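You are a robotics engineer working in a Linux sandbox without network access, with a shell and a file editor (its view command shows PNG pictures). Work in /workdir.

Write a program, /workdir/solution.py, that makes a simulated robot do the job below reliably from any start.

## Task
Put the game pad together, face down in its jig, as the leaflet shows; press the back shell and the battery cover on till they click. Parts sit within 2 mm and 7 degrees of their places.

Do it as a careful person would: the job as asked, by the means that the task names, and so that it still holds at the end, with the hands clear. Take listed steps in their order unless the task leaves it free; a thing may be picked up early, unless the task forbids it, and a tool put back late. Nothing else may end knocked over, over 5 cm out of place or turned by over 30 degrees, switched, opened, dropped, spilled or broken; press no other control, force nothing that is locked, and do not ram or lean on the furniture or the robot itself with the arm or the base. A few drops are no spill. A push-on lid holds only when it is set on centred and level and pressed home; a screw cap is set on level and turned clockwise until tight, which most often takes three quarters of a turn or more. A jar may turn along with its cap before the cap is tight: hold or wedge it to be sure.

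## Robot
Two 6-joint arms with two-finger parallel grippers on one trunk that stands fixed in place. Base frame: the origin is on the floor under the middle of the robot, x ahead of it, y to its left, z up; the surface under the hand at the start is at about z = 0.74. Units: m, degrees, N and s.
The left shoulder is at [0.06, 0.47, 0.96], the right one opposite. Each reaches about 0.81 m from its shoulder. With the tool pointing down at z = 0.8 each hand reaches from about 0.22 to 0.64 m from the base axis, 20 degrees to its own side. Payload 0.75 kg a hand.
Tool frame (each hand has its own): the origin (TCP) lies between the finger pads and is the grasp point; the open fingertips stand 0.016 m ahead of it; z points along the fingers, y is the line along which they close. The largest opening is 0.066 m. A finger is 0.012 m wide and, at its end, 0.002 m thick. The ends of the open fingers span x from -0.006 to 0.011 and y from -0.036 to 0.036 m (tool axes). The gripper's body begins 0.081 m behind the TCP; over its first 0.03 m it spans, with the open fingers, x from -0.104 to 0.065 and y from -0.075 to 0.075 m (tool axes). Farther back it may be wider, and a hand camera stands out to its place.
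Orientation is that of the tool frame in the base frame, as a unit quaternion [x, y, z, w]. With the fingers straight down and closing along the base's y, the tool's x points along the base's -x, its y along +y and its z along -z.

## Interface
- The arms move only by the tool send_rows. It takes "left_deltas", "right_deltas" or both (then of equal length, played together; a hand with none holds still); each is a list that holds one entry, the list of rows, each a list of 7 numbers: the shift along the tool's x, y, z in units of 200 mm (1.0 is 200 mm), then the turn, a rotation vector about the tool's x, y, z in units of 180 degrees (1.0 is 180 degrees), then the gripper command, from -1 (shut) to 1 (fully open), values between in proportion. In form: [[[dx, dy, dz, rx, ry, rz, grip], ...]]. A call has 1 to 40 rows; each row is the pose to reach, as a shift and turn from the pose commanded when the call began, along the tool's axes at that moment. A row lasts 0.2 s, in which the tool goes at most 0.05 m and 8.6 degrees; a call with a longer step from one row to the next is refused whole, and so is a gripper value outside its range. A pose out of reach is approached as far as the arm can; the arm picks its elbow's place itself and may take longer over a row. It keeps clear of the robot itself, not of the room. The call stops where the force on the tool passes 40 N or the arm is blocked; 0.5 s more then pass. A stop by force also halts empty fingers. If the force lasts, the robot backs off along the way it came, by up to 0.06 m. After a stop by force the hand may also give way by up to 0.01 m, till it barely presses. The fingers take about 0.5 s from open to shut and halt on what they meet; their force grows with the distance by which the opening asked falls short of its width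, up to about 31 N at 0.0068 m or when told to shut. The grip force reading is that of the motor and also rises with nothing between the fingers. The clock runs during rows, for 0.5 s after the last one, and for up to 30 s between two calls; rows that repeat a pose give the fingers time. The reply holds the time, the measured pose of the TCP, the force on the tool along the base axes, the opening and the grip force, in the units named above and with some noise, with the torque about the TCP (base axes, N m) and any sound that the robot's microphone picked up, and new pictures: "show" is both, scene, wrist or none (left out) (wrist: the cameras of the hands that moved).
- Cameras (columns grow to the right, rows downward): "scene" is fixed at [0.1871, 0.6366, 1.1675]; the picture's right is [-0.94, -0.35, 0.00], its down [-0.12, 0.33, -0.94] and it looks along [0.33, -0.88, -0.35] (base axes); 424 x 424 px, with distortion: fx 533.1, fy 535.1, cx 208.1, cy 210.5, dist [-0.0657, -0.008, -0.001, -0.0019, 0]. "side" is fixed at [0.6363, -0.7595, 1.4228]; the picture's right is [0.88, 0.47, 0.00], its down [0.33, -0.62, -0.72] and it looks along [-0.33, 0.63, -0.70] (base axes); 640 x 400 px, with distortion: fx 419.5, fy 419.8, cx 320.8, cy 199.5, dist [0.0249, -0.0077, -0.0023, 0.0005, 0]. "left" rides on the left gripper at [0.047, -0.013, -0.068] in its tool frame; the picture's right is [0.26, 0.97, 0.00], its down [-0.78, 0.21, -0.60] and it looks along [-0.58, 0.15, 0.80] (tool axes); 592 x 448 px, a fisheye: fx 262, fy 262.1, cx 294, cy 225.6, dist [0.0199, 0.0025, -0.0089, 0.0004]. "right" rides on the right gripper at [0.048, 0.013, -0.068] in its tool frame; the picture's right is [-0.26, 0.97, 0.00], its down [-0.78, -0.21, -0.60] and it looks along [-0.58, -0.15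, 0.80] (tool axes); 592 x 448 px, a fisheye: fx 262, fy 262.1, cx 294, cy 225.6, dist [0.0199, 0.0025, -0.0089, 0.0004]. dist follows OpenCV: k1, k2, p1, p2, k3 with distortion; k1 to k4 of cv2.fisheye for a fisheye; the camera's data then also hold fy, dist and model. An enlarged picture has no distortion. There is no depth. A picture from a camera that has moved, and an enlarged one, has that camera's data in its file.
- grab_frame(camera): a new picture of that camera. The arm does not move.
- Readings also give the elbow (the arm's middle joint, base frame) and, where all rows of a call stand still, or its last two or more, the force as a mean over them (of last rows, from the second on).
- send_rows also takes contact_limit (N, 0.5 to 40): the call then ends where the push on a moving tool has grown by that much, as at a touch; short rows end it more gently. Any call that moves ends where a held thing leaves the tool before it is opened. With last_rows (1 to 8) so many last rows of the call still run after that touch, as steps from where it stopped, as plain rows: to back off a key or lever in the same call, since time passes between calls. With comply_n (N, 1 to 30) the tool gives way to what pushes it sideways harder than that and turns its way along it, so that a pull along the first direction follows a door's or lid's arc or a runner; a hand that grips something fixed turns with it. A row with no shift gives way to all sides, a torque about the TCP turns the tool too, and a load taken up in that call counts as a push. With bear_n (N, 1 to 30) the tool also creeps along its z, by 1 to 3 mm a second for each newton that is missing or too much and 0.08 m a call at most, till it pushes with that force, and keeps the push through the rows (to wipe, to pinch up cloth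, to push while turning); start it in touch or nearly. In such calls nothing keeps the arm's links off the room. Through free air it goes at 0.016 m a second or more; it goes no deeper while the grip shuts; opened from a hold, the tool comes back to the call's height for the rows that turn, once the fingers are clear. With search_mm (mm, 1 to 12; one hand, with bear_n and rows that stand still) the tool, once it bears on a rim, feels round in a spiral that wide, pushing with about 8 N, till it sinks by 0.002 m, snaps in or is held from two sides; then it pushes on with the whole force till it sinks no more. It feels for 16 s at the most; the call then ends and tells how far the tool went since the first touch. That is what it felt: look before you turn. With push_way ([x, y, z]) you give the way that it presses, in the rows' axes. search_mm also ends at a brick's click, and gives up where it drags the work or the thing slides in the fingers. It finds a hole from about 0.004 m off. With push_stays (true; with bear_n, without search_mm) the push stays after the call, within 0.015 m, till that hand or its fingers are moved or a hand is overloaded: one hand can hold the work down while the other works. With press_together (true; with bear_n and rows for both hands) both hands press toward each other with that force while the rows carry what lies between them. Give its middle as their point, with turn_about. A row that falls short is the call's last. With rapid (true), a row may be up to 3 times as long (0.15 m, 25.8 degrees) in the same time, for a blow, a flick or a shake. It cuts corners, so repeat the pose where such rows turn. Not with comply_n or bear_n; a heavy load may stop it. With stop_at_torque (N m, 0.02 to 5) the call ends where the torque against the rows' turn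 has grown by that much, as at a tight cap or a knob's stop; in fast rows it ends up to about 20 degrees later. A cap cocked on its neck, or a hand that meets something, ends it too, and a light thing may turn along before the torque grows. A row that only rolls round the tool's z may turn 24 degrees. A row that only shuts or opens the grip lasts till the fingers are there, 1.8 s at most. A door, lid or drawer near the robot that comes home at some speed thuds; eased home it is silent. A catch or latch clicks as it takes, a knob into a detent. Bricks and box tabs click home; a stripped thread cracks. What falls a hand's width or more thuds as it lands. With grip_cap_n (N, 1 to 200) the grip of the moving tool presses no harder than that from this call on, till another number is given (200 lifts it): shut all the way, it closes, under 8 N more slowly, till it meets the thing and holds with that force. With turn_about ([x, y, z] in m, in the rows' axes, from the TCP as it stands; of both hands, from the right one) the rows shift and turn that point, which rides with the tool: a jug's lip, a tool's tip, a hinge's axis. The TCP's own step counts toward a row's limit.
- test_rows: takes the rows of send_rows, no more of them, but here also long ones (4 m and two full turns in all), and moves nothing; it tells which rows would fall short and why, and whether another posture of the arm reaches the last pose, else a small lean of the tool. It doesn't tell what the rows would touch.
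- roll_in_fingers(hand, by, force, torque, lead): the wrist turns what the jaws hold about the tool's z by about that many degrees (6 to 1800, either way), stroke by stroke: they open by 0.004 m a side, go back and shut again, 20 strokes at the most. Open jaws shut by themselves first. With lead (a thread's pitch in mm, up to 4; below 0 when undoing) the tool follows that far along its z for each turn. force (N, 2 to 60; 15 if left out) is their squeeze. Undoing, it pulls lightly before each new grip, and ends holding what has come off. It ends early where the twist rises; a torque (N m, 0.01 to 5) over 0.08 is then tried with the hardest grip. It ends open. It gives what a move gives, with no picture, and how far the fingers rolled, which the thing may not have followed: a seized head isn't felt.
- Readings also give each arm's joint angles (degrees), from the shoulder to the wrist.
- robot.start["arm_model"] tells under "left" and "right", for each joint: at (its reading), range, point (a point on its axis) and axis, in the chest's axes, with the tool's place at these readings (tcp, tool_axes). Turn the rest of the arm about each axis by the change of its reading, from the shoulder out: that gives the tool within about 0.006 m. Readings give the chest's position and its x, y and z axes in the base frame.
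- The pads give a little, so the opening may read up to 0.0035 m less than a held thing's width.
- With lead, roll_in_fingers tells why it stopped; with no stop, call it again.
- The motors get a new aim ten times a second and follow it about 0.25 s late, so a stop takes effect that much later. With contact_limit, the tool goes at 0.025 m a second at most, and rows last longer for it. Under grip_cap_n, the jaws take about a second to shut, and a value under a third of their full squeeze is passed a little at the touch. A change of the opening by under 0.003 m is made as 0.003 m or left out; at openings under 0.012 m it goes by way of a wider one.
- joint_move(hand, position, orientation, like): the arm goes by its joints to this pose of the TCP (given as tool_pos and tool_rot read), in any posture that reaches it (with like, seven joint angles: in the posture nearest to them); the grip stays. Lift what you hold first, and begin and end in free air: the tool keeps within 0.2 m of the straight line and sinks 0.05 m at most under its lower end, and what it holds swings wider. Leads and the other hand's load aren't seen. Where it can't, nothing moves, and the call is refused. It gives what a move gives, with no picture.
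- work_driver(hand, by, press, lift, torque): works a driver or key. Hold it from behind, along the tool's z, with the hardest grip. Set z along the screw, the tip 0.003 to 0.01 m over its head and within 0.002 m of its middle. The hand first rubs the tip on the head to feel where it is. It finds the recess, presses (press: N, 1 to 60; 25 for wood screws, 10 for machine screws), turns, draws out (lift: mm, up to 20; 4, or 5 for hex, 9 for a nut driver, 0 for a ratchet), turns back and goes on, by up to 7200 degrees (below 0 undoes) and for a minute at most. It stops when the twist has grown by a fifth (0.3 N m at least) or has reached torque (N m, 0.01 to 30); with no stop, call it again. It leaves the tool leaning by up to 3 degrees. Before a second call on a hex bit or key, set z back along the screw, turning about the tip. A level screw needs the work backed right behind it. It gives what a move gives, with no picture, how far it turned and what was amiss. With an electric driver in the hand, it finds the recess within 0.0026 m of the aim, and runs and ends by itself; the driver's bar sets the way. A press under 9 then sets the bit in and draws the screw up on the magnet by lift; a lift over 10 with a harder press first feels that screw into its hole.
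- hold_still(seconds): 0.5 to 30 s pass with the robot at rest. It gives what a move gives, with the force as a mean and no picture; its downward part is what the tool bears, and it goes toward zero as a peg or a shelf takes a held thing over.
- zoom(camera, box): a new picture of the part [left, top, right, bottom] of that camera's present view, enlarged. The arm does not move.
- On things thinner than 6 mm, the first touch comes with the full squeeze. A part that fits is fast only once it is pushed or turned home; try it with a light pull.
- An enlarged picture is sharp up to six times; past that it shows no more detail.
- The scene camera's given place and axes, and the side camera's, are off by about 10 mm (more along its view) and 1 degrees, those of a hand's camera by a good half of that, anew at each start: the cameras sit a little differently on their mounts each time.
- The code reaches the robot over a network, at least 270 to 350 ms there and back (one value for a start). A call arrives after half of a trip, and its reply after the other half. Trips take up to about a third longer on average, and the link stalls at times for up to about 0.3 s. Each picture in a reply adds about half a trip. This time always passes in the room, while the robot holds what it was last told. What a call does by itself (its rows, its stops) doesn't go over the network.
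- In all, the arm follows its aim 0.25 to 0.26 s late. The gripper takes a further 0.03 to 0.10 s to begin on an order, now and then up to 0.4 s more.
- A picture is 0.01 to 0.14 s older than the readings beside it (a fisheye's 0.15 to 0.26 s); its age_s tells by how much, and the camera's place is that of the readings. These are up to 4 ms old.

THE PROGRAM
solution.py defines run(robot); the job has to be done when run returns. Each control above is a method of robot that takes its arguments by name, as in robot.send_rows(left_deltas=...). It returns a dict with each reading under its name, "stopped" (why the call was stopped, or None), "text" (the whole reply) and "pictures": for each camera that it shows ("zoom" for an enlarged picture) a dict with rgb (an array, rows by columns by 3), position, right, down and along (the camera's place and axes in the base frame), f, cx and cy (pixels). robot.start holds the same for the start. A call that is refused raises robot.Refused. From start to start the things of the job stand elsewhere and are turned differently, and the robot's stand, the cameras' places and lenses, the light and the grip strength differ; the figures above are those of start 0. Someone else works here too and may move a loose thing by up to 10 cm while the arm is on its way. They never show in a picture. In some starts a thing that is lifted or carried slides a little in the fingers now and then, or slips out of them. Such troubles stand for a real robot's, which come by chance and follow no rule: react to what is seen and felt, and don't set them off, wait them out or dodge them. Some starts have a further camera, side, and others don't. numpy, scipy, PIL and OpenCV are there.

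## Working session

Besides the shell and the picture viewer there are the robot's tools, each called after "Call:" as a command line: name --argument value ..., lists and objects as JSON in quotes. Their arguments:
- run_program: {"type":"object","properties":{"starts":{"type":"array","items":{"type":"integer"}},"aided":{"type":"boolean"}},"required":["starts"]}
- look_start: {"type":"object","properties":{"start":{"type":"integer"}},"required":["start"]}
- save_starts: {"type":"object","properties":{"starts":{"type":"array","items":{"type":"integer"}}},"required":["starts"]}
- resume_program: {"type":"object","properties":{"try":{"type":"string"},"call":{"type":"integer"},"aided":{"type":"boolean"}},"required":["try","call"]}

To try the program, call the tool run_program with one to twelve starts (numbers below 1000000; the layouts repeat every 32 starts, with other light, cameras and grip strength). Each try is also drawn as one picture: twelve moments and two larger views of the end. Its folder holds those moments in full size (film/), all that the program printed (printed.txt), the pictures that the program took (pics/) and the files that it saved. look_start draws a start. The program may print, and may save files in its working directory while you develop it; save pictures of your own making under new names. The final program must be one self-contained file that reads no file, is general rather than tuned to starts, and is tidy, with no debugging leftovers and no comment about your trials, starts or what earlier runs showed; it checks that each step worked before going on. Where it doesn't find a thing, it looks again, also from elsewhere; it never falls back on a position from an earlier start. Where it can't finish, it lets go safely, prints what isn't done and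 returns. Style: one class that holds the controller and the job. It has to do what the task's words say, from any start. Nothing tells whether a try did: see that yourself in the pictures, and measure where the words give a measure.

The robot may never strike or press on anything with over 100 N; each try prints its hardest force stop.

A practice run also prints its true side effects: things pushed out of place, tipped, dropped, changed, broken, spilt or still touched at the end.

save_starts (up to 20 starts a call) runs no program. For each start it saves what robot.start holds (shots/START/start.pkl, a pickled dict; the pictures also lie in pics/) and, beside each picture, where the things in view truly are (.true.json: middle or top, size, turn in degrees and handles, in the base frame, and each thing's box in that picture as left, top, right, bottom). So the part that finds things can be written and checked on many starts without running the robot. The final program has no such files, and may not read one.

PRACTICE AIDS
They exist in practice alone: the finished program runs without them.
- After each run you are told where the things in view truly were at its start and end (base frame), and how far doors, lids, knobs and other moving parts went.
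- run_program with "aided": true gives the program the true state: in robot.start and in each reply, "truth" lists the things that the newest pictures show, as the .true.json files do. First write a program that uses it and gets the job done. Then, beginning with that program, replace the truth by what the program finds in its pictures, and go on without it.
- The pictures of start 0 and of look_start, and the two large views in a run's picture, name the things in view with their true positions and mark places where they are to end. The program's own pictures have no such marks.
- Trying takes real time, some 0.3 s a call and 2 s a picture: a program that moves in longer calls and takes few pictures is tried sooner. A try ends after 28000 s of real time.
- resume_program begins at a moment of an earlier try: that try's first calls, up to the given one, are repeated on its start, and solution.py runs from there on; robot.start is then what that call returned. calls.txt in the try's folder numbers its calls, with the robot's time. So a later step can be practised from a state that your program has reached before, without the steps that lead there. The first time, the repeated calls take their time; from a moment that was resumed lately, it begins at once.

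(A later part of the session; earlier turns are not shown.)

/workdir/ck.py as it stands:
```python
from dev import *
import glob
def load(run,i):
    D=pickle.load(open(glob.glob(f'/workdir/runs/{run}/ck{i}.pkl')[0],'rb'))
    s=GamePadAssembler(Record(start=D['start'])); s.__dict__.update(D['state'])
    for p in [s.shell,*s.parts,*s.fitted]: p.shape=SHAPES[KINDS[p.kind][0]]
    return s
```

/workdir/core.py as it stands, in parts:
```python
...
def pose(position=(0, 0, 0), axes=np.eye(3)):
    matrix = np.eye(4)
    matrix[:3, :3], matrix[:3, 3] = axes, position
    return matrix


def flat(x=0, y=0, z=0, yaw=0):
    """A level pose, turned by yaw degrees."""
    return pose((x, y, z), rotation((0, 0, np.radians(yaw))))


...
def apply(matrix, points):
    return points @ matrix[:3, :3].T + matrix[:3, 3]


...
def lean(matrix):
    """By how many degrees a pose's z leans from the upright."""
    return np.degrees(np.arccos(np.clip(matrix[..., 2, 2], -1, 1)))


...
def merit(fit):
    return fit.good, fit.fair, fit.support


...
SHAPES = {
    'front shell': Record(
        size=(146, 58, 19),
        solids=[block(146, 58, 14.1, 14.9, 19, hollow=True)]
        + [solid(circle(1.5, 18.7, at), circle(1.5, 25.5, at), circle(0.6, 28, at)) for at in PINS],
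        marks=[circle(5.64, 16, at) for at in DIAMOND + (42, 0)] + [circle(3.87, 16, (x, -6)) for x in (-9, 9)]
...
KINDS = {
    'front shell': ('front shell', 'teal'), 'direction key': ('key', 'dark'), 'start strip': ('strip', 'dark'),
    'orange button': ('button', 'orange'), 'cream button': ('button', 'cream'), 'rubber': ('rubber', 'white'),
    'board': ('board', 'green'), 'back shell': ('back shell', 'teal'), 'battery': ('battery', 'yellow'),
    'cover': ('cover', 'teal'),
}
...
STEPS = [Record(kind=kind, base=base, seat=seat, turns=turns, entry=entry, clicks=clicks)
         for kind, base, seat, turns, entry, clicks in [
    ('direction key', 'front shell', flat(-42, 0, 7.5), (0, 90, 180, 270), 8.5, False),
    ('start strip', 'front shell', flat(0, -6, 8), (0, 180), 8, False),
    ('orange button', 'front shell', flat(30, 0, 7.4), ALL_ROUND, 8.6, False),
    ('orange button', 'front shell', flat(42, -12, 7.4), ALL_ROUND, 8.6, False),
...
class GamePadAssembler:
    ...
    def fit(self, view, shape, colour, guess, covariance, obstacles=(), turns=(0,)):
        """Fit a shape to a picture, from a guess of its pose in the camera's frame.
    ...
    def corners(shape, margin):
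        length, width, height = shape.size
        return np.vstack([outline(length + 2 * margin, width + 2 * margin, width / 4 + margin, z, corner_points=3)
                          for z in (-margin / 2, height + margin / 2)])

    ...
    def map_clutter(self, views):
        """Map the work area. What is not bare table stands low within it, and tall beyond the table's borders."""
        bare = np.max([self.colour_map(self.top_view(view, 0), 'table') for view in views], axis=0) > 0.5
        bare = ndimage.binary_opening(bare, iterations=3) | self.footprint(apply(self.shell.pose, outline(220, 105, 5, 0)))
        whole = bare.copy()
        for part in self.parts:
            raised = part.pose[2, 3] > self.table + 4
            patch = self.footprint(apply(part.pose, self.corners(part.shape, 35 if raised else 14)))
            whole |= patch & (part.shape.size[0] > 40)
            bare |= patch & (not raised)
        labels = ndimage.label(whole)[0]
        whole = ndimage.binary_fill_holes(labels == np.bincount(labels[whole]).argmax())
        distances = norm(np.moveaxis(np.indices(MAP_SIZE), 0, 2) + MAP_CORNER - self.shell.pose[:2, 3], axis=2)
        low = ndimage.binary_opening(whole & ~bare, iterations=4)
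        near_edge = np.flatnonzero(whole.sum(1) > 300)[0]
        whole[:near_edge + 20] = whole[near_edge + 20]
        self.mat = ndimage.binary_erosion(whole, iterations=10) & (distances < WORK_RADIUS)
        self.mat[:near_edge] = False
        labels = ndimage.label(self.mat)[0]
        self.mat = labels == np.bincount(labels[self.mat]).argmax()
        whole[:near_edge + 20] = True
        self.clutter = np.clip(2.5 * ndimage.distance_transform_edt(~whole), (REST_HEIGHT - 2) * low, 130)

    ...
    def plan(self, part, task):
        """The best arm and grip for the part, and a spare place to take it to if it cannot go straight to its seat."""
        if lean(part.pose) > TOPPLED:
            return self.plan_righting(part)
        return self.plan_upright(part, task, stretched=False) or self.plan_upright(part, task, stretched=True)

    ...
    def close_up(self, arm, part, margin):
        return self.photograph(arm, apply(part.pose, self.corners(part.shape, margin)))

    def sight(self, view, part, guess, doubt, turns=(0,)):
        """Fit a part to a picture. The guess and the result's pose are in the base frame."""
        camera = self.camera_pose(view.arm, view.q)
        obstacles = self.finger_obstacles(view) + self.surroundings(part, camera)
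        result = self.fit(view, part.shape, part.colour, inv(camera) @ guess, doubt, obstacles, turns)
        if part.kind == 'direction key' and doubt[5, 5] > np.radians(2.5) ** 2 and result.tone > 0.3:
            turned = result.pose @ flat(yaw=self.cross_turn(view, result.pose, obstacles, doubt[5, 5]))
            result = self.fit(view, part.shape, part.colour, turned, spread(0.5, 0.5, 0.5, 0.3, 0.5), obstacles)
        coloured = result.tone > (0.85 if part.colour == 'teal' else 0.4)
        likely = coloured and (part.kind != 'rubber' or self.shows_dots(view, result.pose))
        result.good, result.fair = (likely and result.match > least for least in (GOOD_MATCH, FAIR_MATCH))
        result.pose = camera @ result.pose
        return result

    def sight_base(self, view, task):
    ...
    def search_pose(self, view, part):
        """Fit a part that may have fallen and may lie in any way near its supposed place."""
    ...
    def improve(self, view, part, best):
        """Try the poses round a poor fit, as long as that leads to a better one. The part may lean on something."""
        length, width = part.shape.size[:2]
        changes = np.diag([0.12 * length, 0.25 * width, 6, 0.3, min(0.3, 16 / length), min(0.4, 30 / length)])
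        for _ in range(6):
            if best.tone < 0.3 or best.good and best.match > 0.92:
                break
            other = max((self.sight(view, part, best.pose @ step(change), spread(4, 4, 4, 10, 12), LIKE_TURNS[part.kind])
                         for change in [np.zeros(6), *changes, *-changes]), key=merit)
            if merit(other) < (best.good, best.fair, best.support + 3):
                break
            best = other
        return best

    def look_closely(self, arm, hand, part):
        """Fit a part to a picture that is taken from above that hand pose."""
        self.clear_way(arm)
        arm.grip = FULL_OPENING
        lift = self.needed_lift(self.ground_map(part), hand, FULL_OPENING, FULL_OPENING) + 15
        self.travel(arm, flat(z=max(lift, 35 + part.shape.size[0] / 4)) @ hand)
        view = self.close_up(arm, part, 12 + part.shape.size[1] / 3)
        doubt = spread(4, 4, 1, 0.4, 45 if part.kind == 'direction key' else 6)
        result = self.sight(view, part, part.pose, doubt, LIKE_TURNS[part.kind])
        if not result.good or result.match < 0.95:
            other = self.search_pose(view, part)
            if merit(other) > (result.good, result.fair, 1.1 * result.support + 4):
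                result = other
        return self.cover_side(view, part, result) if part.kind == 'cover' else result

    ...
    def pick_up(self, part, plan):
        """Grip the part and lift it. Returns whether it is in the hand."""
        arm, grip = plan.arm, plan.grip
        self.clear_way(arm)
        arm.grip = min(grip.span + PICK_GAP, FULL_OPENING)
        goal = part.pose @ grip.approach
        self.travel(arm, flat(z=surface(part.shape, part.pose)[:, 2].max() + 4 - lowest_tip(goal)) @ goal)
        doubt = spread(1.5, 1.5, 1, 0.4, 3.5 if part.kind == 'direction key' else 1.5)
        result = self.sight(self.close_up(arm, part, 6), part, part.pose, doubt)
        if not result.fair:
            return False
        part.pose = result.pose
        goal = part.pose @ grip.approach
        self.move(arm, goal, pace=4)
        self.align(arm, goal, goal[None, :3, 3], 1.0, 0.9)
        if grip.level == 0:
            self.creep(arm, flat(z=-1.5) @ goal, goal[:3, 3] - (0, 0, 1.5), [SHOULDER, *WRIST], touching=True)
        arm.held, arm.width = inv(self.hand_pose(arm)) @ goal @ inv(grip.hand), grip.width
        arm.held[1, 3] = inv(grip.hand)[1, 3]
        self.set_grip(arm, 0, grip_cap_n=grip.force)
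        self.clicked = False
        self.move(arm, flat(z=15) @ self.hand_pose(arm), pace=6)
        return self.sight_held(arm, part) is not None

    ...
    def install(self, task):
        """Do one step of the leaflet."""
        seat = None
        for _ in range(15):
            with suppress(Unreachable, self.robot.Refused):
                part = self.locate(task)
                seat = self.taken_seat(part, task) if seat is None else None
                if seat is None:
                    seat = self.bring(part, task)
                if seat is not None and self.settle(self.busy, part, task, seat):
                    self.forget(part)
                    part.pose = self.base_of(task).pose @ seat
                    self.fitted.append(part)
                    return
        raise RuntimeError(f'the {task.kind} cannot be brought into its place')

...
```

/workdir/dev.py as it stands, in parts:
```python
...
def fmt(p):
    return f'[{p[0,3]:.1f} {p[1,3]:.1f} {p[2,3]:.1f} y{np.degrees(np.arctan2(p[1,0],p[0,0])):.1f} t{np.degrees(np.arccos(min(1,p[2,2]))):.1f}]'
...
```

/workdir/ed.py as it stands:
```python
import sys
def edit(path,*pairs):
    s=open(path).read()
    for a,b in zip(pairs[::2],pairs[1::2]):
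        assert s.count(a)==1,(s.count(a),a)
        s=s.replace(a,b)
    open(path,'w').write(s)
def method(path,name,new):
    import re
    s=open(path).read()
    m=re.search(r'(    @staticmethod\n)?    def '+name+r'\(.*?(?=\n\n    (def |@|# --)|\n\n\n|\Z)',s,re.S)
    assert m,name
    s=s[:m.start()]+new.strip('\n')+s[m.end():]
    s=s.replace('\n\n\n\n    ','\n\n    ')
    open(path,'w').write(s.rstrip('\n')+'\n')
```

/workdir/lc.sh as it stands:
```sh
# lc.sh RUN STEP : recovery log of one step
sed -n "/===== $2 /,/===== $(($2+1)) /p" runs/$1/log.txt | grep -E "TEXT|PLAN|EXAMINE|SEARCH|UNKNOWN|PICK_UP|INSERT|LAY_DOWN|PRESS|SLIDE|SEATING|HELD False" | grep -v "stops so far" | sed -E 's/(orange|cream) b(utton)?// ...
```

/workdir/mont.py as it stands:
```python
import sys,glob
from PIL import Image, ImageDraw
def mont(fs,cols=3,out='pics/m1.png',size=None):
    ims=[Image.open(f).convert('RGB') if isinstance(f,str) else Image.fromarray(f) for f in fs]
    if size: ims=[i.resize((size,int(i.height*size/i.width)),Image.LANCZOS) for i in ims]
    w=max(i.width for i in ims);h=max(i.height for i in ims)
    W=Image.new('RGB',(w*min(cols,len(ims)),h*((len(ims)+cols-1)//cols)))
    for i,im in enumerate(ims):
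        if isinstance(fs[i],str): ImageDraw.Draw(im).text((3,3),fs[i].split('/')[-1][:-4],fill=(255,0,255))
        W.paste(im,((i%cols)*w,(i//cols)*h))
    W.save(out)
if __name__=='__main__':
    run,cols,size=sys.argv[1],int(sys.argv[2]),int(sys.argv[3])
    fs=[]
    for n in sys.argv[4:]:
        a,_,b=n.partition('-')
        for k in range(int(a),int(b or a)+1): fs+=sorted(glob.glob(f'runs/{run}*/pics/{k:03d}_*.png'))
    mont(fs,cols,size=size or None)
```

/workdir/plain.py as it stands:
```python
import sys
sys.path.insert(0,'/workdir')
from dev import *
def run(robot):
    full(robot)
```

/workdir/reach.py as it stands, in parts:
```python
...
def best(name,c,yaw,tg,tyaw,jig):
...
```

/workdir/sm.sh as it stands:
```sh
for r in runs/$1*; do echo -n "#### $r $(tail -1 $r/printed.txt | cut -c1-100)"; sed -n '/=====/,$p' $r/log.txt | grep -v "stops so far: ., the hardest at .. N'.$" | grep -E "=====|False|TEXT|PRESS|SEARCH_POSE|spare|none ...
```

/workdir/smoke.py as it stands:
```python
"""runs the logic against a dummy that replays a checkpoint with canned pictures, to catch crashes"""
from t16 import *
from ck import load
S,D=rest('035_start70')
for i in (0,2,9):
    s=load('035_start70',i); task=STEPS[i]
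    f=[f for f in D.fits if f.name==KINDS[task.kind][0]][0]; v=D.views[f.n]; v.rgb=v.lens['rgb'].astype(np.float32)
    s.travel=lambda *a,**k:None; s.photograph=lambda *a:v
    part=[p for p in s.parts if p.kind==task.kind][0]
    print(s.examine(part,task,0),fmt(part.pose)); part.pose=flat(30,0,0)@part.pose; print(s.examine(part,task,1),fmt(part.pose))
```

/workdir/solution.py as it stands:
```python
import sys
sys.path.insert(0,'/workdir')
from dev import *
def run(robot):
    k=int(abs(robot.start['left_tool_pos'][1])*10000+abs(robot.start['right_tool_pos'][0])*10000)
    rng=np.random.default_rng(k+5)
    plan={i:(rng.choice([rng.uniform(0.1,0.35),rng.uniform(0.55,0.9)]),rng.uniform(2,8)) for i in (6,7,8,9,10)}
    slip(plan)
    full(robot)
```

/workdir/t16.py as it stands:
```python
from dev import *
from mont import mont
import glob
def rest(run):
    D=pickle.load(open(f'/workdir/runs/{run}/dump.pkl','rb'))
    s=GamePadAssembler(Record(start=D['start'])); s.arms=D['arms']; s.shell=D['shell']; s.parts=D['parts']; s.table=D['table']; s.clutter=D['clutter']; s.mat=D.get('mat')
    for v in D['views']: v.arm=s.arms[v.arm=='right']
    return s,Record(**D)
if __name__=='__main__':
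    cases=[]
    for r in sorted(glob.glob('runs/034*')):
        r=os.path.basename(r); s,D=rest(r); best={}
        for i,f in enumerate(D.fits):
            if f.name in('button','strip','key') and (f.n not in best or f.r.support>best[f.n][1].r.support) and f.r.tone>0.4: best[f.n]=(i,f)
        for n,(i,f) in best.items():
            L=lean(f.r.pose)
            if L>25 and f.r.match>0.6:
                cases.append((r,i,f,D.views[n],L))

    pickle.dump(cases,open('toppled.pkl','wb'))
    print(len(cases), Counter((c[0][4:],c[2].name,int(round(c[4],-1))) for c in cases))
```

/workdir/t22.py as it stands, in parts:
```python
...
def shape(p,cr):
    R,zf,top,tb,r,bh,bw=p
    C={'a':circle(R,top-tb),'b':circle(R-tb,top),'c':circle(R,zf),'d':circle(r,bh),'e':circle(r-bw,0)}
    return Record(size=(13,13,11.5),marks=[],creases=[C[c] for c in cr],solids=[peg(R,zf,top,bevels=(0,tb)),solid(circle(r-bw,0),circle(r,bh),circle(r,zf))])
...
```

View /workdir/pics/m1.png

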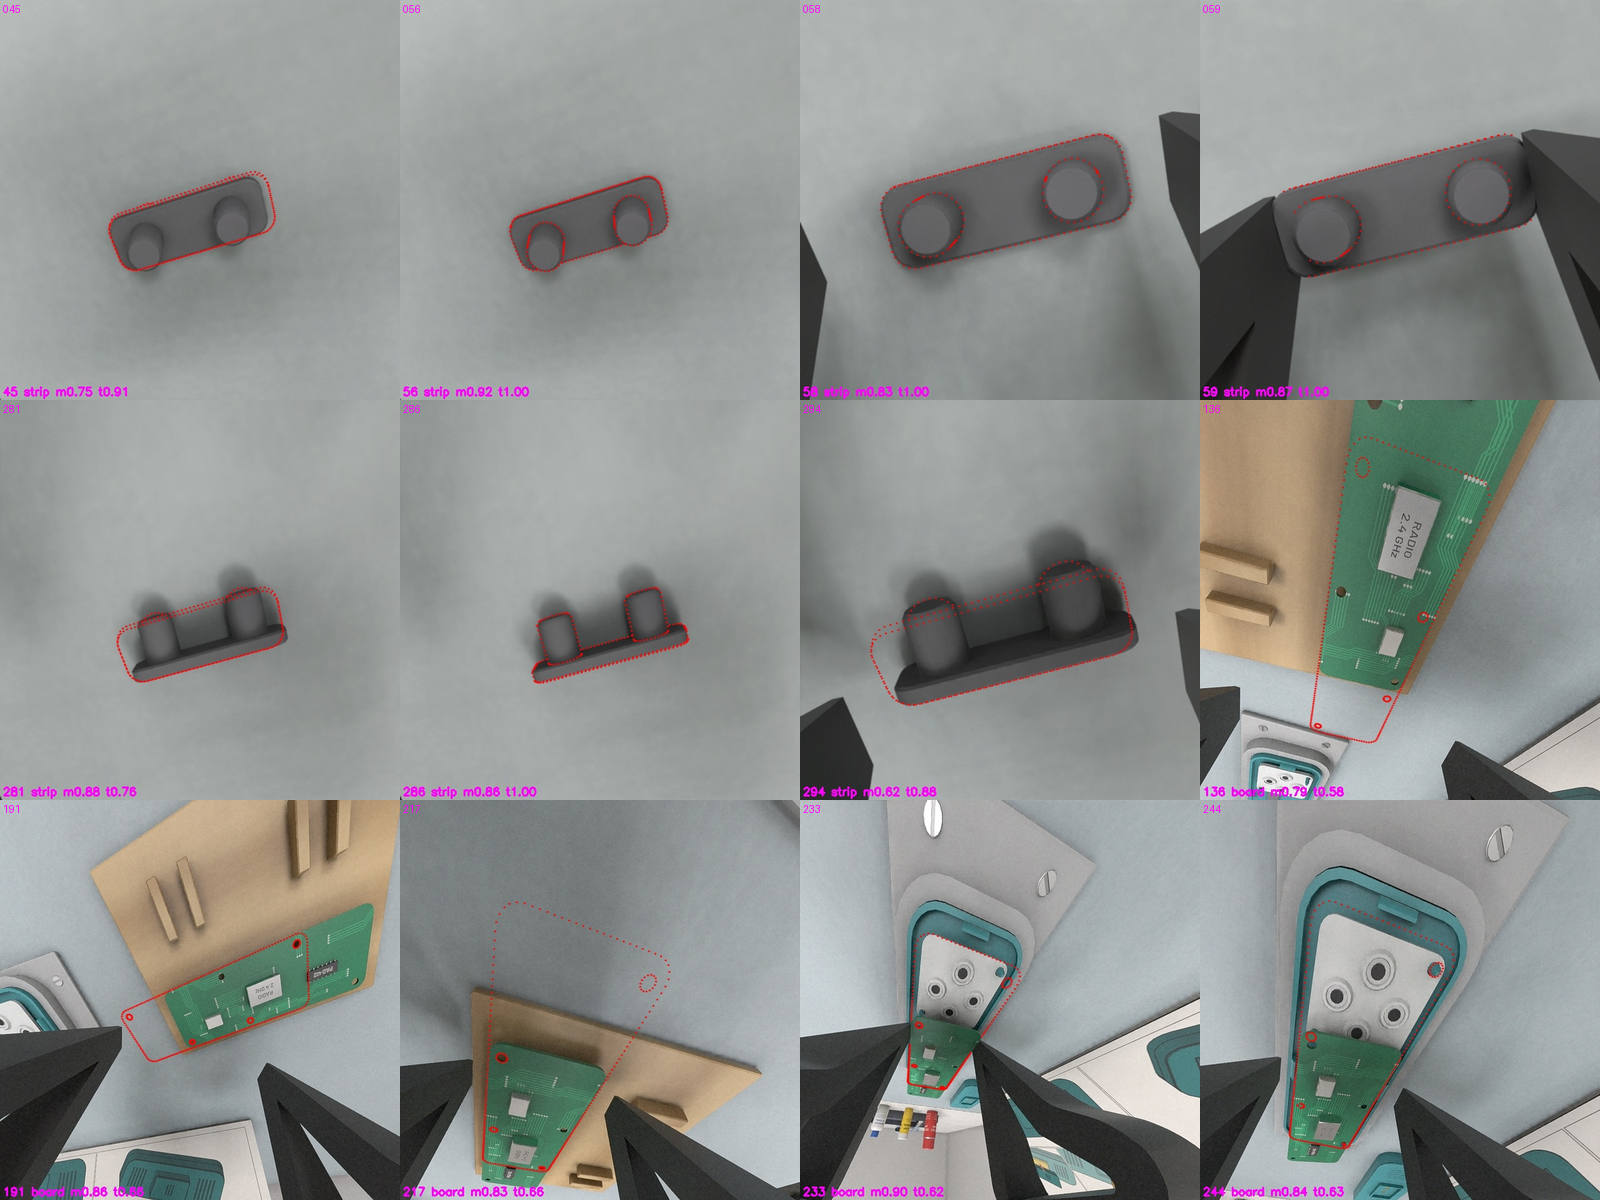

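```bash
cd /workdir && python - <<'EOF'
from ed import edit
edit('core.py',
"""    return fit.good, fit.fair, fit.support
""", """    return fit.good, fit.fair, fit.score
""",
"""        coloured = result.tone > (0.85 if part.colour == 'teal' else 0.4)
""", """        coloured = result.tone > {'teal': 0.85, 'green': 0.72}.get(part.colour, 0.4)
""",
"""        result.pose = camera @ result.pose
        return result
""", """        result.pose, result.score = camera @ result.pose, max(result.support, 0) * result.tone
        return result
""",
"""            if merit(other) < (best.good, best.fair, best.support + 3):
""", """            if merit(other) < (best.good, best.fair, best.score + 3):
""",
"""            if merit(other) > (result.good, result.fair, 1.1 * result.support + 4):
""", """            if merit(other) > (result.good, result.fair, 1.1 * result.score + 4):
""",
"""        result = self.sight(self.close_up(arm, part, 6), part, part.pose, doubt)
        if not result.fair:
            return False
""", """        view = self.close_up(arm, part, 6)
        result = self.sight(view, part, part.pose, doubt)
        if not result.fair:
            other = self.search_pose(view, part)
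            part.pose = other.pose if other.fair else part.pose
            return False
""",
"""        raised = part.pose[2, 3] > self.table + 4
        picks = flat(z=0 if raised else self.table - part.pose[2, 3]) @ part.pose @ approaches
""", """        clearance = apply(part.pose, self.corners(part.shape, 0))[:, 2].min() - self.table
        raised = clearance > 4
        picks = flat(z=0 if raised else -clearance) @ part.pose @ approaches
""")
EOF
cat > t66.py <<'EOF'
from t16 import *
from ck import load
def case(run,i,name,views):
    s0,D=rest(run); s=load(run,i); s.parts=[p for p in s.parts if p.kind!=name]
    for n in views:
        f=[f for f in D.fits if f.n==n and f.name==KINDS[name][0]][0]; v=D.views[n]; v.rgb=v.lens['rgb'].astype(np.float32); v.arm=s.arms[v.arm.name=='right']
        part=Record(kind=name,shape=SHAPES[KINDS[name][0]],colour=KINDS[name][1],pose=f.camera@f.guess); t=time.time()
        r=s.search_pose(v,part); print(run,n,fmt(part.pose),'->',fmt(r.pose),r.good,round(r.match,2),round(r.tone,2),round(r.score),f'{time.time()-t:.0f}s')
    return s
case('063_start467',8,'board',[92,93,94,101]); case('063_start431',1,'start strip',[40,41,67,68,69])
s=load('063_start418',6); s0,D=rest('063_start418')
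f=[f for f in D.fits if f.name=='rubber' and f.r.match>0.96 and lean(f.camera@guess if 0 else f.r.pose)>3][-1]
part=[p for p in s.parts if p.kind=='rubber' and p.pose[1,3]<180][0]; part.pose=f.r.pose
p=s.plan(part,STEPS[6]); print(fmt(part.pose),p and (p.cost,p.arm.name,p.grip.level,p.spare is not None))
EOF
timeout 570 python t66.py
```

```text
063_start467 92 [497.2 230.6 751.6 y-84.7 t0.8] -> [506.0 231.7 752.0 y-82.8 t7.2] False 0.79 0.6 91 4s
063_start467 93 [506.0 232.1 753.5 y96.9 t1.0] -> [500.3 281.3 754.2 y-83.1 t0.1] True 1.0 1.0 260 5s
063_start467 94 [504.6 245.4 754.7 y97.0 t0.5] -> [500.0 281.2 754.9 y-83.1 t0.3] True 0.97 0.97 236 3s
063_start467 101 [484.6 52.4 764.8 y-89.4 t0.8] -> [484.6 17.2 766.3 y90.2 t8.6] True 0.95 1.0 230 8s
063_start431 40 [353.7 -286.6 749.8 y29.2 t109.3] -> [355.1 -291.4 745.3 y28.9 t76.8] False 0.72 1.0 94 1s
063_start431 41 [355.1 -291.4 745.3 y28.9 t76.8] -> [350.4 -282.7 739.8 y27.5 t2.1] True 0.86 0.81 132 1s
063_start431 67 [353.9 -287.6 739.8 y29.5 t2.0] -> [355.7 -291.5 744.8 y28.9 t76.2] False 0.74 1.0 106 1s
063_start431 68 [353.9 -287.6 739.8 y29.5 t2.0] -> [355.5 -291.3 744.8 y28.9 t76.9] True 0.86 1.0 159 1s
063_start431 69 [353.9 -287.5 740.0 y29.5 t1.9] -> [355.7 -291.3 744.7 y28.9 t76.1] False 0.75 1.0 110 1s
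[472.3 71.3 744.1 y133.1 t6.5] (np.float64(9.431583630700505), 'left', 0, False)
```

```bash
cd /workdir && cat > t65.py <<'EOF'
from dev import *
rows=pickle.load(open('search.pkl','rb')); fs=[]
for run,n,name,L in rows:
    if run=='063_start431' and name=='strip':
        up=max((r for r in L if lean(r[6])<20),key=lambda r:r[3]); sd=max((r for r in L if 60<lean(r[6])<100),key=lambda r:r[3])
        print(n,[f's{r[3]:.0f} t{r[4]:.2f} m{r[5]:.2f}' for r in (up,sd)])
for run,n,name,L in rows:
    a=max(L,key=lambda r:(r[1],r[2],r[3]*r[4])); b=max(L,key=lambda r:(r[2],r[5]*(1+r[4])>1.6 and r[1],r[3]*r[4]))
    b=max(L,key=lambda r:(r[2],r[3]*r[4]))
    d=inv(a[6])@b[6]
    if a is not b and a[1] and (lean(d)>8 or norm((d@np.r_[0,0,SHAPES[name].size[2]/2,1])[:3]-(0,0,SHAPES[name].size[2]/2))>3):
        print(run,name,a[0],b[0],[f's{r[3]:.0f} t{r[4]:.2f} m{r[5]:.2f} l{lean(r[6]):.0f}' for r in (a,b)],round(lean(d)))
EOF
python t65.py
```

```text
36 ['s108 t0.93 m0.76', 's49 t0.97 m0.62']Traceback (most recent call last):
  File "/workdir/t65.py", line 5, in <module>
    up=max((r for r in L if lean(r[6])<20),key=lambda r:r[3]); sd=max((r for r in L if 60<lean(r[6])<100),key=lambda r:r[3])
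ValueError: max() iterable argument is empty
```

```bash
cd /workdir && sed -i "s/if run=='063_start431' and name=='strip':/if run=='063_start431' and name=='strip' and n>39 and len(L)>10:/" t65.py && python t65.py
```

```text
40 ['s67 t0.70 m0.67', 's94 t1.00 m0.72']
41 ['s163 t0.81 m0.86', 's138 t1.00 m0.79']
43 ['s145 t0.67 m0.85', 's141 t1.00 m0.82']
45 ['s164 t0.83 m0.88', 's171 t1.00 m0.88']
47 ['s173 t0.82 m0.90', 's172 t1.00 m0.89']
49 ['s153 t0.83 m0.85', 's165 t1.00 m0.87']
51 ['s155 t0.83 m0.86', 's174 t1.00 m0.89']
53 ['s159 t0.83 m0.87', 's159 t1.00 m0.86']
55 ['s159 t0.82 m0.87', 's173 t1.00 m0.89']
57 ['s155 t0.84 m0.86', 's166 t1.00 m0.87']
59 ['s163 t0.83 m0.88', 's168 t1.00 m0.88']
61 ['s137 t0.85 m0.82', 's157 t1.00 m0.85']
63 ['s82 t0.70 m0.70', 's95 t1.00 m0.72']
64 ['s166 t0.81 m0.87', 's140 t1.00 m0.79']
66 ['s160 t0.70 m0.87', 's147 t1.00 m0.83']
68 ['s168 t0.77 m0.89', 's159 t1.00 m0.86']
041_start162 key 66 69 ['s125 t0.66 m0.84 l15', 's108 t0.79 m0.80 l30'] 15
041_start165 cover 209 220 ['s263 t1.00 m0.94 l0', 's294 t1.00 m0.80 l178'] 178
041_start165 cover 240 248 ['s292 t1.00 m0.99 l0', 's316 t1.00 m0.83 l180'] 179
041_start167 board 251 248 ['s80 t0.92 m0.93 l30', 's139 t0.72 m0.80 l10'] 20
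041_start176 cover 415 421 ['s168 t1.00 m0.84 l27', 's286 t1.00 m0.83 l153'] 179
041_start176 cover 747 755 ['s129 t1.00 m0.88 l1', 's150 t1.00 m0.72 l178'] 178
041_start176 cover 775 781 ['s58 t1.00 m0.85 l29', 's108 t1.00 m0.79 l149'] 178
045_start195 cover 1162 1150 ['s316 t1.00 m0.88 l66', 's322 t0.99 m0.83 l66'] 0
045_start195 cover 1236 1200 ['s246 t1.00 m0.84 l64', 's286 t1.00 m0.84 l65'] 1
045_start209 key 36 40 ['s136 t0.70 m0.84 l1', 's112 t0.92 m0.80 l32'] 31
048_start195 cover 1 11 ['s290 t1.00 m0.99 l8', 's323 t0.96 m0.83 l169'] 177
048_start195 cover 15 27 ['s294 t1.00 m0.99 l8', 's312 t1.00 m0.82 l172'] 180
048_start195 cover 29 41 ['s286 t1.00 m0.98 l8', 's314 t1.00 m0.82 l172'] 180
048_start195 cover 43 55 ['s286 t1.00 m0.98 l8', 's322 t1.00 m0.83 l172'] 180
048_start195 cover 59 69 ['s286 t1.00 m0.98 l8', 's294 t1.00 m0.80 l172'] 180
048_start195 cover 71 83 ['s294 t1.00 m0.99 l8', 's312 t1.00 m0.82 l172'] 180
048_start195 cover 87 97 ['s292 t1.00 m0.99 l8', 's322 t1.00 m0.83 l172'] 180
048_start195 cover 101 111 ['s286 t1.00 m0.98 l8', 's296 t1.00 m0.80 l172'] 180
048_start195 cover 127 139 ['s229 t1.00 m0.88 l9', 's325 t0.98 m0.83 l171'] 179
048_start195 cover 141 149 ['s294 t1.00 m0.99 l8', 's326 t1.00 m0.83 l166'] 174
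049_start195 cover 46 45 ['s217 t1.00 m0.86 l9', 's331 t1.00 m0.84 l169'] 178
055_start240 key 43 51 ['s147 t0.53 m0.88 l0', 's123 t0.93 m0.73 l30'] 30
055_start269 button 101 102 ['s41 t0.48 m0.87 l9', 's27 t0.79 m0.72 l19'] 11
056_start257 key 70 72 ['s139 t0.41 m0.87 l0', 's104 t0.84 m0.79 l30'] 30
056_start305 key 55 63 ['s144 t0.64 m0.85 l1', 's125 t0.84 m0.79 l33'] 34
058_start356 cover 259 260 ['s178 t1.00 m0.92 l2', 's262 t0.96 m0.83 l30'] 32
058_start360 back shell 174 173 ['s451 t0.96 m0.87 l16', 's442 t1.00 m0.80 l0'] 16
058_start360 back shell 189 188 ['s450 t0.96 m0.87 l16', 's440 t1.00 m0.80 l0'] 16
058_start365 back shell 194 192 ['s411 t0.96 m0.85 l19', 's475 t1.00 m0.82 l1'] 18
062_start416 back shell 376 379 ['s361 t0.91 m0.84 l0', 's490 t0.89 m0.81 l27'] 27
063_start431 strip 87 91 ['s163 t0.81 m0.86 l2', 's138 t1.00 m0.79 l77'] 76
063_start431 strip 101 105 ['s145 t0.67 m0.85 l2', 's141 t1.00 m0.82 l77'] 79
063_start431 strip 254 258 ['s166 t0.81 m0.87 l2', 's140 t1.00 m0.79 l77'] 76
063_start431 strip 267 272 ['s160 t0.70 m0.87 l2', 's147 t1.00 m0.83 l77'] 76
063_start451 key 47 55 ['s140 t0.45 m0.87 l0', 's79 t0.90 m0.71 l29'] 29
063_start454 cover 1245 1247 ['s233 t1.00 m0.89 l2', 's239 t0.99 m0.75 l175'] 174
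063_start462 button 53 52 ['s36 t1.00 m0.86 l1', 's41 t1.00 m0.80 l15'] 16
063_start462 back shell 293 292 ['s454 t0.98 m0.87 l15', 's451 t1.00 m0.81 l0'] 14
063_start467 board 215 205 ['s188 t0.66 m0.86 l1', 's176 t0.73 m0.84 l3'] 2
063_start467 board 239 235 ['s104 t0.62 m0.85 l1', 's141 t0.57 m0.83 l2'] 2
063_start467 board 286 283 ['s103 t0.82 m0.87 l0', 's136 t0.62 m0.82 l4'] 4
063_start467 board 315 313 ['s119 t0.52 m0.84 l11', 's138 t0.57 m0.82 l2'] 11
063_start467 board 331 327 ['s108 t0.68 m0.84 l1', 's141 t0.56 m0.83 l2'] 3
063_start467 board 464 460 ['s90 t0.72 m0.90 l2', 's146 t0.55 m0.83 l1'] 2
063_start467 back shell 755 754 ['s426 t0.95 m0.87 l15', 's494 t1.00 m0.84 l1'] 16
063_start467 back shell 764 762 ['s430 t0.95 m0.85 l15', 's500 t1.00 m0.84 l2'] 16
```

```bash
cd /workdir && python - <<'EOF'
from ed import edit
edit('core.py',
"""        result.pose, result.score = camera @ result.pose, max(result.support, 0) * result.tone
        return result
""", """        angular = part.shape.size[0] > 31    # straight edges also match when shifted along them; the colour does not
        result.pose, result.score = camera @ result.pose, max(result.support, 0) * (result.tone if angular else 1)
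        return result
""")
EOF
python smoke.py; awk 'length>125' core.py; sh sm.sh 063 | sed -E 's/< *[0-9.]+ SEARCH_POSE True[^>]*>/o/g; s/< *[0-9.]+ SEARCH_POSE False[^>]*>/x/g; s/< *[0-9.]+ EXAMINE False[^>]*>/e/g; s/< *[0-9.]+ TEXT dropped[^>]*>/DROP/g; s/< *[0-9.]+ (PICK_UP|INSERT|SEATING|HELD) False[^>]*>/\1/g; s/< *[0-9.]+ /</g' | cut -c1-700
```

```text
True [343.3 38.1 739.6 y-112.5 t0.1]
False [373.3 38.1 739.6 y-112.5 t0.1]
True [290.4 -107.7 740.1 y-44.4 t0.2]
False [320.4 -107.7 740.1 y-44.4 t0.2]
True [489.6 -282.7 739.5 y-28.3 t0.0]
True [489.6 -282.8 739.4 y151.7 t0.1]
#### runs/063_start418 FAILED the rubber cannot be brought into its place 1180.8 |dire p. |star Rp. |oran ps. |oran ps. |crea ops. |crea oppss. |rubb DROPR x e o <PLAN none rubber [474.8 68.9 744.6 y137.4 t6.9]> <BEAR 4 [16.3, -11.3, 3.6] None [428.52 99.47 741.74] aim [-5.5>P x e o <PLAN none rubber [473.1 69.4 744.4 y135.7 t6.8]> <BEAR 4 [17.2, -11.7, 4.9] None [425.47 99.63 741.84] aim [-3.9>P x e o <PLAN none rubber [473.7 69.7 744.3 y135.4 t6.7]> <BEAR 4 [15.6, -11.7, 3.4] None [425.47 100.39 741.86] aim [-3.2>P x e o <PLAN none rubber [474.1 69.0 744.4 y135.0 t6.9]> <BEAR 4 [17.1, -12.3, 5.3] None [425.32 98.74 741.92] aim [-2.3>P x e o <PLAN none rubber [473.9 69.6 744.4 y134.9 t6.8]>
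#### runs/063_start421 done 1211.8 |dire ps. |star ps. |oran p. |oran pss. |crea x e op. |crea ps. |rubb DROP <PLAN none rubber [475.4 -52.6 757.1 y-89.4 t0.4]> op. |rubb Rp DROP x epp. |boar DROP x epps. |back DROP <PLAN none back shell [504.3 -163.9 741.1 y43.0 t0.1]> x e op.*P. |batt DROP x epss. |cove ps.*P. |end 
#### runs/063_start426 done 1135.5 |dire ps. |star p. |oran op. |oran ps. |crea p. |crea ps. |rubb DROPR x e oppppppp. |rubb Rp DROP x epps. |boar DROP x ep. |back DROP x ep.*P. |batt DROP x epsss. |cove ps.*P. |end 
#### runs/063_start428 done 1230.2 |dire op. |star ps. |oran ops. |oran p. |crea ops. |crea ops. |rubb Rp DROP x epp. |rubb DROP x e o <BEST_SEAT None> INSERTpps. |boar R <TEXT ['stopped in row 9 (right hand): the held thing left the t> DROP x e o <PLAN none board [441.9 84.4 748.2 y-121.8 t19.3]> <BEAR 4 [-13.5, 10.8, 8.8] None [500.1 118.33 742.19] aim [10.8>Ppp. |back DROP op.*P. |batt DROP x eps.pt. |cove ps.*P. |end 
#### runs/063_start431 FAILED the start strip cannot be brought into its place 442.9 |dire p. |star x e oR x o PICK_UP o PICK_UP o <SLIDE_CLEAR False [353.5 -287.3 740.5 y28.9 t2.0]> PICK_UP o <SLIDE_CLEAR False [353.4 -287.1 739.9 y28.8 t2.1]> PICK_UP o <SLIDE_CLEAR False [353.7 -286.9 739.8 y28.8 t2.2]> PICK_UP o <SLIDE_CLEAR False [353.3 -287.0 739.8 y28.9 t2.2]> PICK_UP o <SLIDE_CLEAR False [353.2 -287.0 740.3 y28.9 t2.3]> PICK_UP o <SLIDE_CLEAR False [353.9 -286.8 740.1 y28.9 t2.4]> PICK_UP o <SLIDE_CLEAR False [353.4 -286.8 740.1 y29.0 t2.4]> PICK_UP o <SLIDE_CLEAR False [353.3 -286.7 739.8 y29.0 t2.5]> PICK_UP o <SLIDE_CLEAR False [355.5 -291.4 744.6 y29.0 t76.7]> PICK_UP x o <SLIDE_C
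#### runs/063_start434 done 1321.0 |dire ps. |star p. |oran p. |oran p. |crea x eps. |crea ops. |rubb Rp DROP x epp. |rubb DROP x e op. |boar R DROP x ep. |back DROP x e x e x e o HELD PICK_UP HELDp.*P. |batt DROP x epss. |cove ps.*P. |end 
#### runs/063_start449 done 1467.2 |dire ops. |star p. |oran ps. |oran ps. |crea op.pt.pt. |crea ps. |rubb Rp DROP x e opp. |rubb Rpp DROP x e opp. |boar Rp DROP x e <PLAN none board [512.9 -62.5 741.0 y-88.9 t0.0]> o <PLAN none board [513.3 -66.2 748.8 y-89.0 t20.1]> <BEAR 4 [14.7, 10.9, 7.9] None [490.45 -8.09 745.36] aim [-2.48>Ppppppp HELD PICK_UP op oppp. |back o DROPR x e op.*P. |batt DROP x eppps. |cove ps.*P. |end 
#### runs/063_start451 done 1655.7 |dire Rps. |star x e oR PICK_UP <SLIDE_CLEAR False [639.1 -213.6 750.6 y-157.1 t179.7]> HELD PICK_UP o <SLIDE_CLEAR False [639.9 -208.7 750.6 y17.9 t179.7]> HELD PICK_UP o <SLIDE_CLEAR False [643.4 -209.4 750.3 y29.5 t179.8]> PICK_UP <SLIDE_CLEAR False [643.5 -209.2 750.4 y29.4 t179.8]> PICK_UP <SLIDE_CLEAR False [643.5 -209.3 750.4 y29.4 t179.8]> PICK_UP <SLIDE_CLEAR False [643.3 -209.1 750.3 y29.5 t179.8]> PICK_UP <SLIDE_CLEAR False [643.7 -209.5 750.5 y29.4 t179.8]> HELD PICK_UP o <SLIDE_CLEAR False [648.4 -208.7 750.2 y175.3 t179.9]> HELD PICK_UP <TEXT ['stopped in row 18 (right hand): the held thing left the > HELD x e o <SLIDE_CLEAR False [606.5 -214.
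#### runs/063_start454 done 2289.2 |dire op. |star p. |oran ps. |oran p. |crea ps. |crea INSERT os.pt. |rubb DROP x e oRp <TEXT ['stopped in row 5 (left hand): the held thing left the to> HELD PICK_UPp HELD PICK_UP HELD <SLIDE_CLEAR False [434.9 155.3 740.9 y135.1 t0.1]>pp. |rubb DROPR x e x e x e x e o HELD PICK_UP x e x x e x e x x e x e o <SLIDE_CLEAR False [505.6 56.7 759.8 y141.9 t39.1]> <TEXT ['stopped in row 7 (left hand): the held thing left the to> HELD PICK_UP o <SLIDE_CLEAR False [504.8 68.5 758.5 y109.9 t39.8]> HELD PICK_UP <SLIDE_CLEAR False [435.4 162.4 741.2 y108.7 t0.4]>pp. |boar DROPR x e ops. |back o DROP x e op.P SEATING op.*P. |batt DROPp. |cove ps SEATING x o PICK_UP xp.
#### runs/063_start457 done 1258.6 |dire p. |star ps. |oran x e opss. |oran pppps. |crea opss. |crea ops. |rubb DROP x e oppppp. |rubb Rp DROP x epp. |boar DROP x ep. |back DROP x ep.*P. |batt R DROP x epss. |cove ps.*P. |end 
#### runs/063_start462 done 1240.9 |dire ps. |star p. |oran p. |oran ps. |crea op.pt. |crea opsps. |rubb DROP <PLAN none rubber [480.4 93.8 757.2 y-89.5 t0.0]> x eR op. |rubb DROP x ep. |boar DROP x eps. |back DROP op.*P. |batt DROP x epss. |cove Rp.*P. |end 
#### runs/063_start467 FAILED the back shell cannot be brought into its place 4057.7 |dire ps. |star ps. |oran pss. |oran p. |crea ps. |crea p. |rubb DROP x ep. |rubb DROPR x e op. |boar DROP x ops.pt SEATING opsss.pt SEATING opssss.ppt SEATING ops. |back x e o DROP x e oR o PICK_UP x e opsssssssss INSERTpsssssssss INSERTpsssssssss INSERTpsssssssss INSERTpsssssssss INSERTpsssssssss INSERTpsssssssss INSERTpsssssssss INSERTpssssssspss INSERTpssssssssps INSERTpsssssssss INSERTpsssssssss INSERT
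```

```bash
cd /workdir && sh lc.sh 063_start451 1 3000; for f in runs/0[3456]*/log.txt; do n=$(sed -n "/===== 1 /,/===== 2 /p" $f | grep -c "PLAN start strip.*lNone"); d=$(sed -n "/===== 1 /,/===== 2 /p" $f | grep -c "dropped"); e=$(sed -n "/===== 1 /,/===== 2 /p" $f | grep -m1 "EXAMINE" | awk '{print $3}');  [ $n -gt 0 -o "$e" = False ] && echo -n "${f:5:12} n$n d$d $e; "; done; ls runs/0[3456]*/log.txt | wc -l
```

```text
 PLAN [603 -136 739 y21 t0] right c13 w11 l6 tilt30; SP F [602 -136 739 y-158 t0] 0.42 -35; EX F [603 -136 739 y21 t0]; UP [ 637 -212 739]0.8; PLAN [637 -212 739 y22 t0] right c12 w11 l6 tilt30; SP T [639 -213 750 y-157 t179] 0.98 230; EX T [639 -213 750 y-157 t179]; PLAN [639 -213 750 y-157 t179] right c124 w23 lNone tilt140 spare [406 -174 756 y13 t99]; PICK_UP F; EX T [639 -213 750 y-157 t179]; PLAN [639 -213 750 y-157 t179] right c124 w23 lNone tilt140 spare [406 -174 756 y13 t99]; SLIDE_CLEAR F [639 -213 750 y-157 t179]; HELD F 5 [115 113 28 y-67 t179]; PICK_UP F; SP T [639 -208 750 y17 t179] 0.98 229; EX T [639 -208 750 y17 t179]; PLAN [639 -208 750 y17 t179] right c124 w23 lNone tilt140 spare [406 -174 756 y46 t99]; SLIDE_CLEAR F [639 -208 750 y17 t179]; HELD F 5 [110 114 29 y108 t179]; PICK_UP F; SP T [643 -209 750 y29 t179] 1 237; EX T [643 -209 750 y29 t179]; PLAN [643 -209 750 y29 t179] right c125 w23 lNone tilt140 spare [406 -174 756 y-166 t99]; SLIDE_CLEAR F [643 -209 750 y29 t179]; PICK_UP F; EX T [643 -209 750 y29 t179]; PLAN [643 -209 750 y29 t179] right c125 w23 lNone tilt140 spare [406 -174 756 y-166 t99]; SLIDE_CLEAR F [643 -209 750 y29 t179]; PICK_UP F; EX T [643 -209 750 y29 t179]; PLAN [643 -209 750 y29 t179] right c125 w23 lNone tilt140 spare [406 -174 756 y-166 t99]; SLIDE_CLEAR F [643 -209 750 y29 t179]; PICK_UP F; EX T [643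 -209 750 y29 t179]; PLAN [643 -209 750 y29 t179] right c125 w23 lNone tilt140 spare [406 -174 756 y-166 t99]; SLIDE_CLEAR F [643 -209 750 y29 t179]; PICK_UP F; EX T [643 -209 750 y29 t179]; PLAN [643 -209 750 y29 t179] right c124 w23 lNone tilt140 spare [406 -174 756 y-166 t99]; SLIDE_CLEAR F [643 -209 750 y29 t179]; HELD F 9 [110 118 27 y118 t179]; PICK_UP F; SP T [648 -208 750 y175 t179] 0.98 215; EX T [648 -208 750 y175 t179]; PLAN [648 -208 750 y175 t179] right c125 w31 lNone tilt140 spare [406 -174 752 y-144 t100]; SLIDE_CLEAR F [648 -208 750 y175 t179]; HELD F 12 [112 121 25 y-94 t179]; PICK_UP F; TEXT ['stopped in row 18 (right hand): the held thing left the tool; the commanded pose is now; HELD F 0.0 [124 61 39 y-120 t152]; LAY_DOWN; SP F [584 -223 739 y-120 t0] 0.46 -16; EX F [587 -222 739 y150 t152]; UP [ 605 -215 739]0.9; PLAN [604 -214 739 y-45 t0] right c3.9 w32 l6 tilt25; SP T [606 -214 750 y-44 t179] 1 225; EX T [606 -214 750 y-44 t179]; PLAN [606 -214 750 y-44 t179] right c57 w32 lNone tilt140 spare [406 -174 746 y30 t100]; SLIDE_CLEAR F [606 -214 750 y-44 t179]; PICK_UP T; LAY_DOWN; SP T [406 -172 744 y-150 t77] 0.86 152; EX T [406 -172 744 y-150 t77]; PLAN [406 -172 744 y-150 t77] right c2.9 w32 lNone tilt37 spare [330 -199 739 y118 t2]; PICK_UP F; SP T [406 -173 744 y-150 t77] 0.84 145; EX T [406 -173 745 y-150 t77]; PLAN [406 -173 745 y-150 t77] right c2.9 w32 lNone tilt37 spare [330 -199 739 y117 t2]; SLIDE_CLEAR F [406 -173 745 y-150 t77]; PICK_UP T; LAY_DOWN; PLAN [330 -199 739 y117 t2] right c4.9 w32 l6 tilt20; EX T [330 -198 740 y117 t1]; PLAN [330 -198 740 y117 t1] right c5.2

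034_start47/ n10 d1 True; 036_start96/ n3 d1 True; 038_start134 n2 d0 True; 045_start195 n1 d1 True; 055_start258 n1 d0 True; 058_start356 n0 d0 False; 063_start431 n2 d0 False; 063_start451 n12 d0 False; 157
```

```bash
cd /workdir && sed -n "/===== 1 /,/===== 2 /p" runs/063_start451/log.txt | grep -B1 "PICK_UP False" | grep fit | cut -c1-110; python - <<'EOF'
from mont import mont
import subprocess,re
t=subprocess.run('sed -n "/===== 1 /,/===== 2 /p" runs/063_start451/log.txt | grep -B1 "PICK_UP False" | grep -o "fit[0-9]*"',shell=True,capture_output=True,text=True).stdout.split()
mont(['runs/063_start451/f/%03d.jpg'%int(x[3:]) for x in (t[0],t[1],t[-1])],3,size=500)
EOF
```

```text
 300.4 fit93 v38 strip m0.65 t1.00 d [ 0.56  0.86 -0.1 ] [0.17 0.08 0.51]
 357.4 fit123 v44 strip m0.59 t1.00 d [-1.01 -1.33 -0.32] [-0.3  -0.36  0.99]
 368.5 fit125 v46 strip m0.57 t1.00 d [-1.05 -0.83 -0.41] [-0.25 -0.32  0.83]
 379.7 fit127 v48 strip m0.58 t1.00 d [-0.89 -1.14 -0.3 ] [-0.21 -0.29  1.04]
 390.5 fit129 v50 strip m0.60 t1.00 d [-1.04 -0.99 -0.67] [-0.25 -0.4   0.85]
 509.8 fit200 v62 strip m0.70 t1.00 d [-1.24  1.43  0.45] [ 0.13 -0.04 -0.15]
```

View /workdir/pics/m1.png

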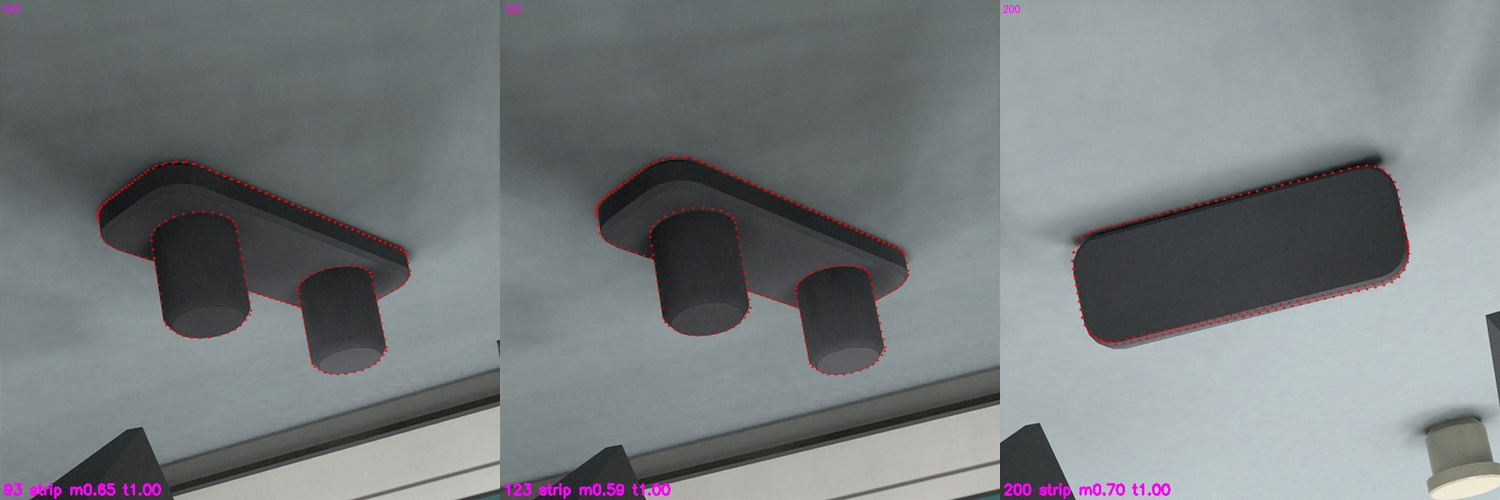

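```bash
cd /workdir && python - <<'EOF'
from ed import edit
edit('core.py',
"""        if not result.fair:
            other = self.search_pose(view, part)
""", """        if not (result.fair or result.tone > 0.95 and result.match > 0.55):
            other = self.search_pose(view, part)
""",
"""        for _ in range(15):
            with suppress""","""        for _ in range(20):
            with suppress""")
EOF
python smoke.py | tail -1; cp core.py old/core_064.py; cp plain.py solution.py; rm -rf runs/04[0-9]_*/dump.pkl; df -h . | tail -1
```

```text
True [489.6 -282.8 739.4 y151.7 t0.1]
/dev/vda        252G   40G   42G  50% /
```

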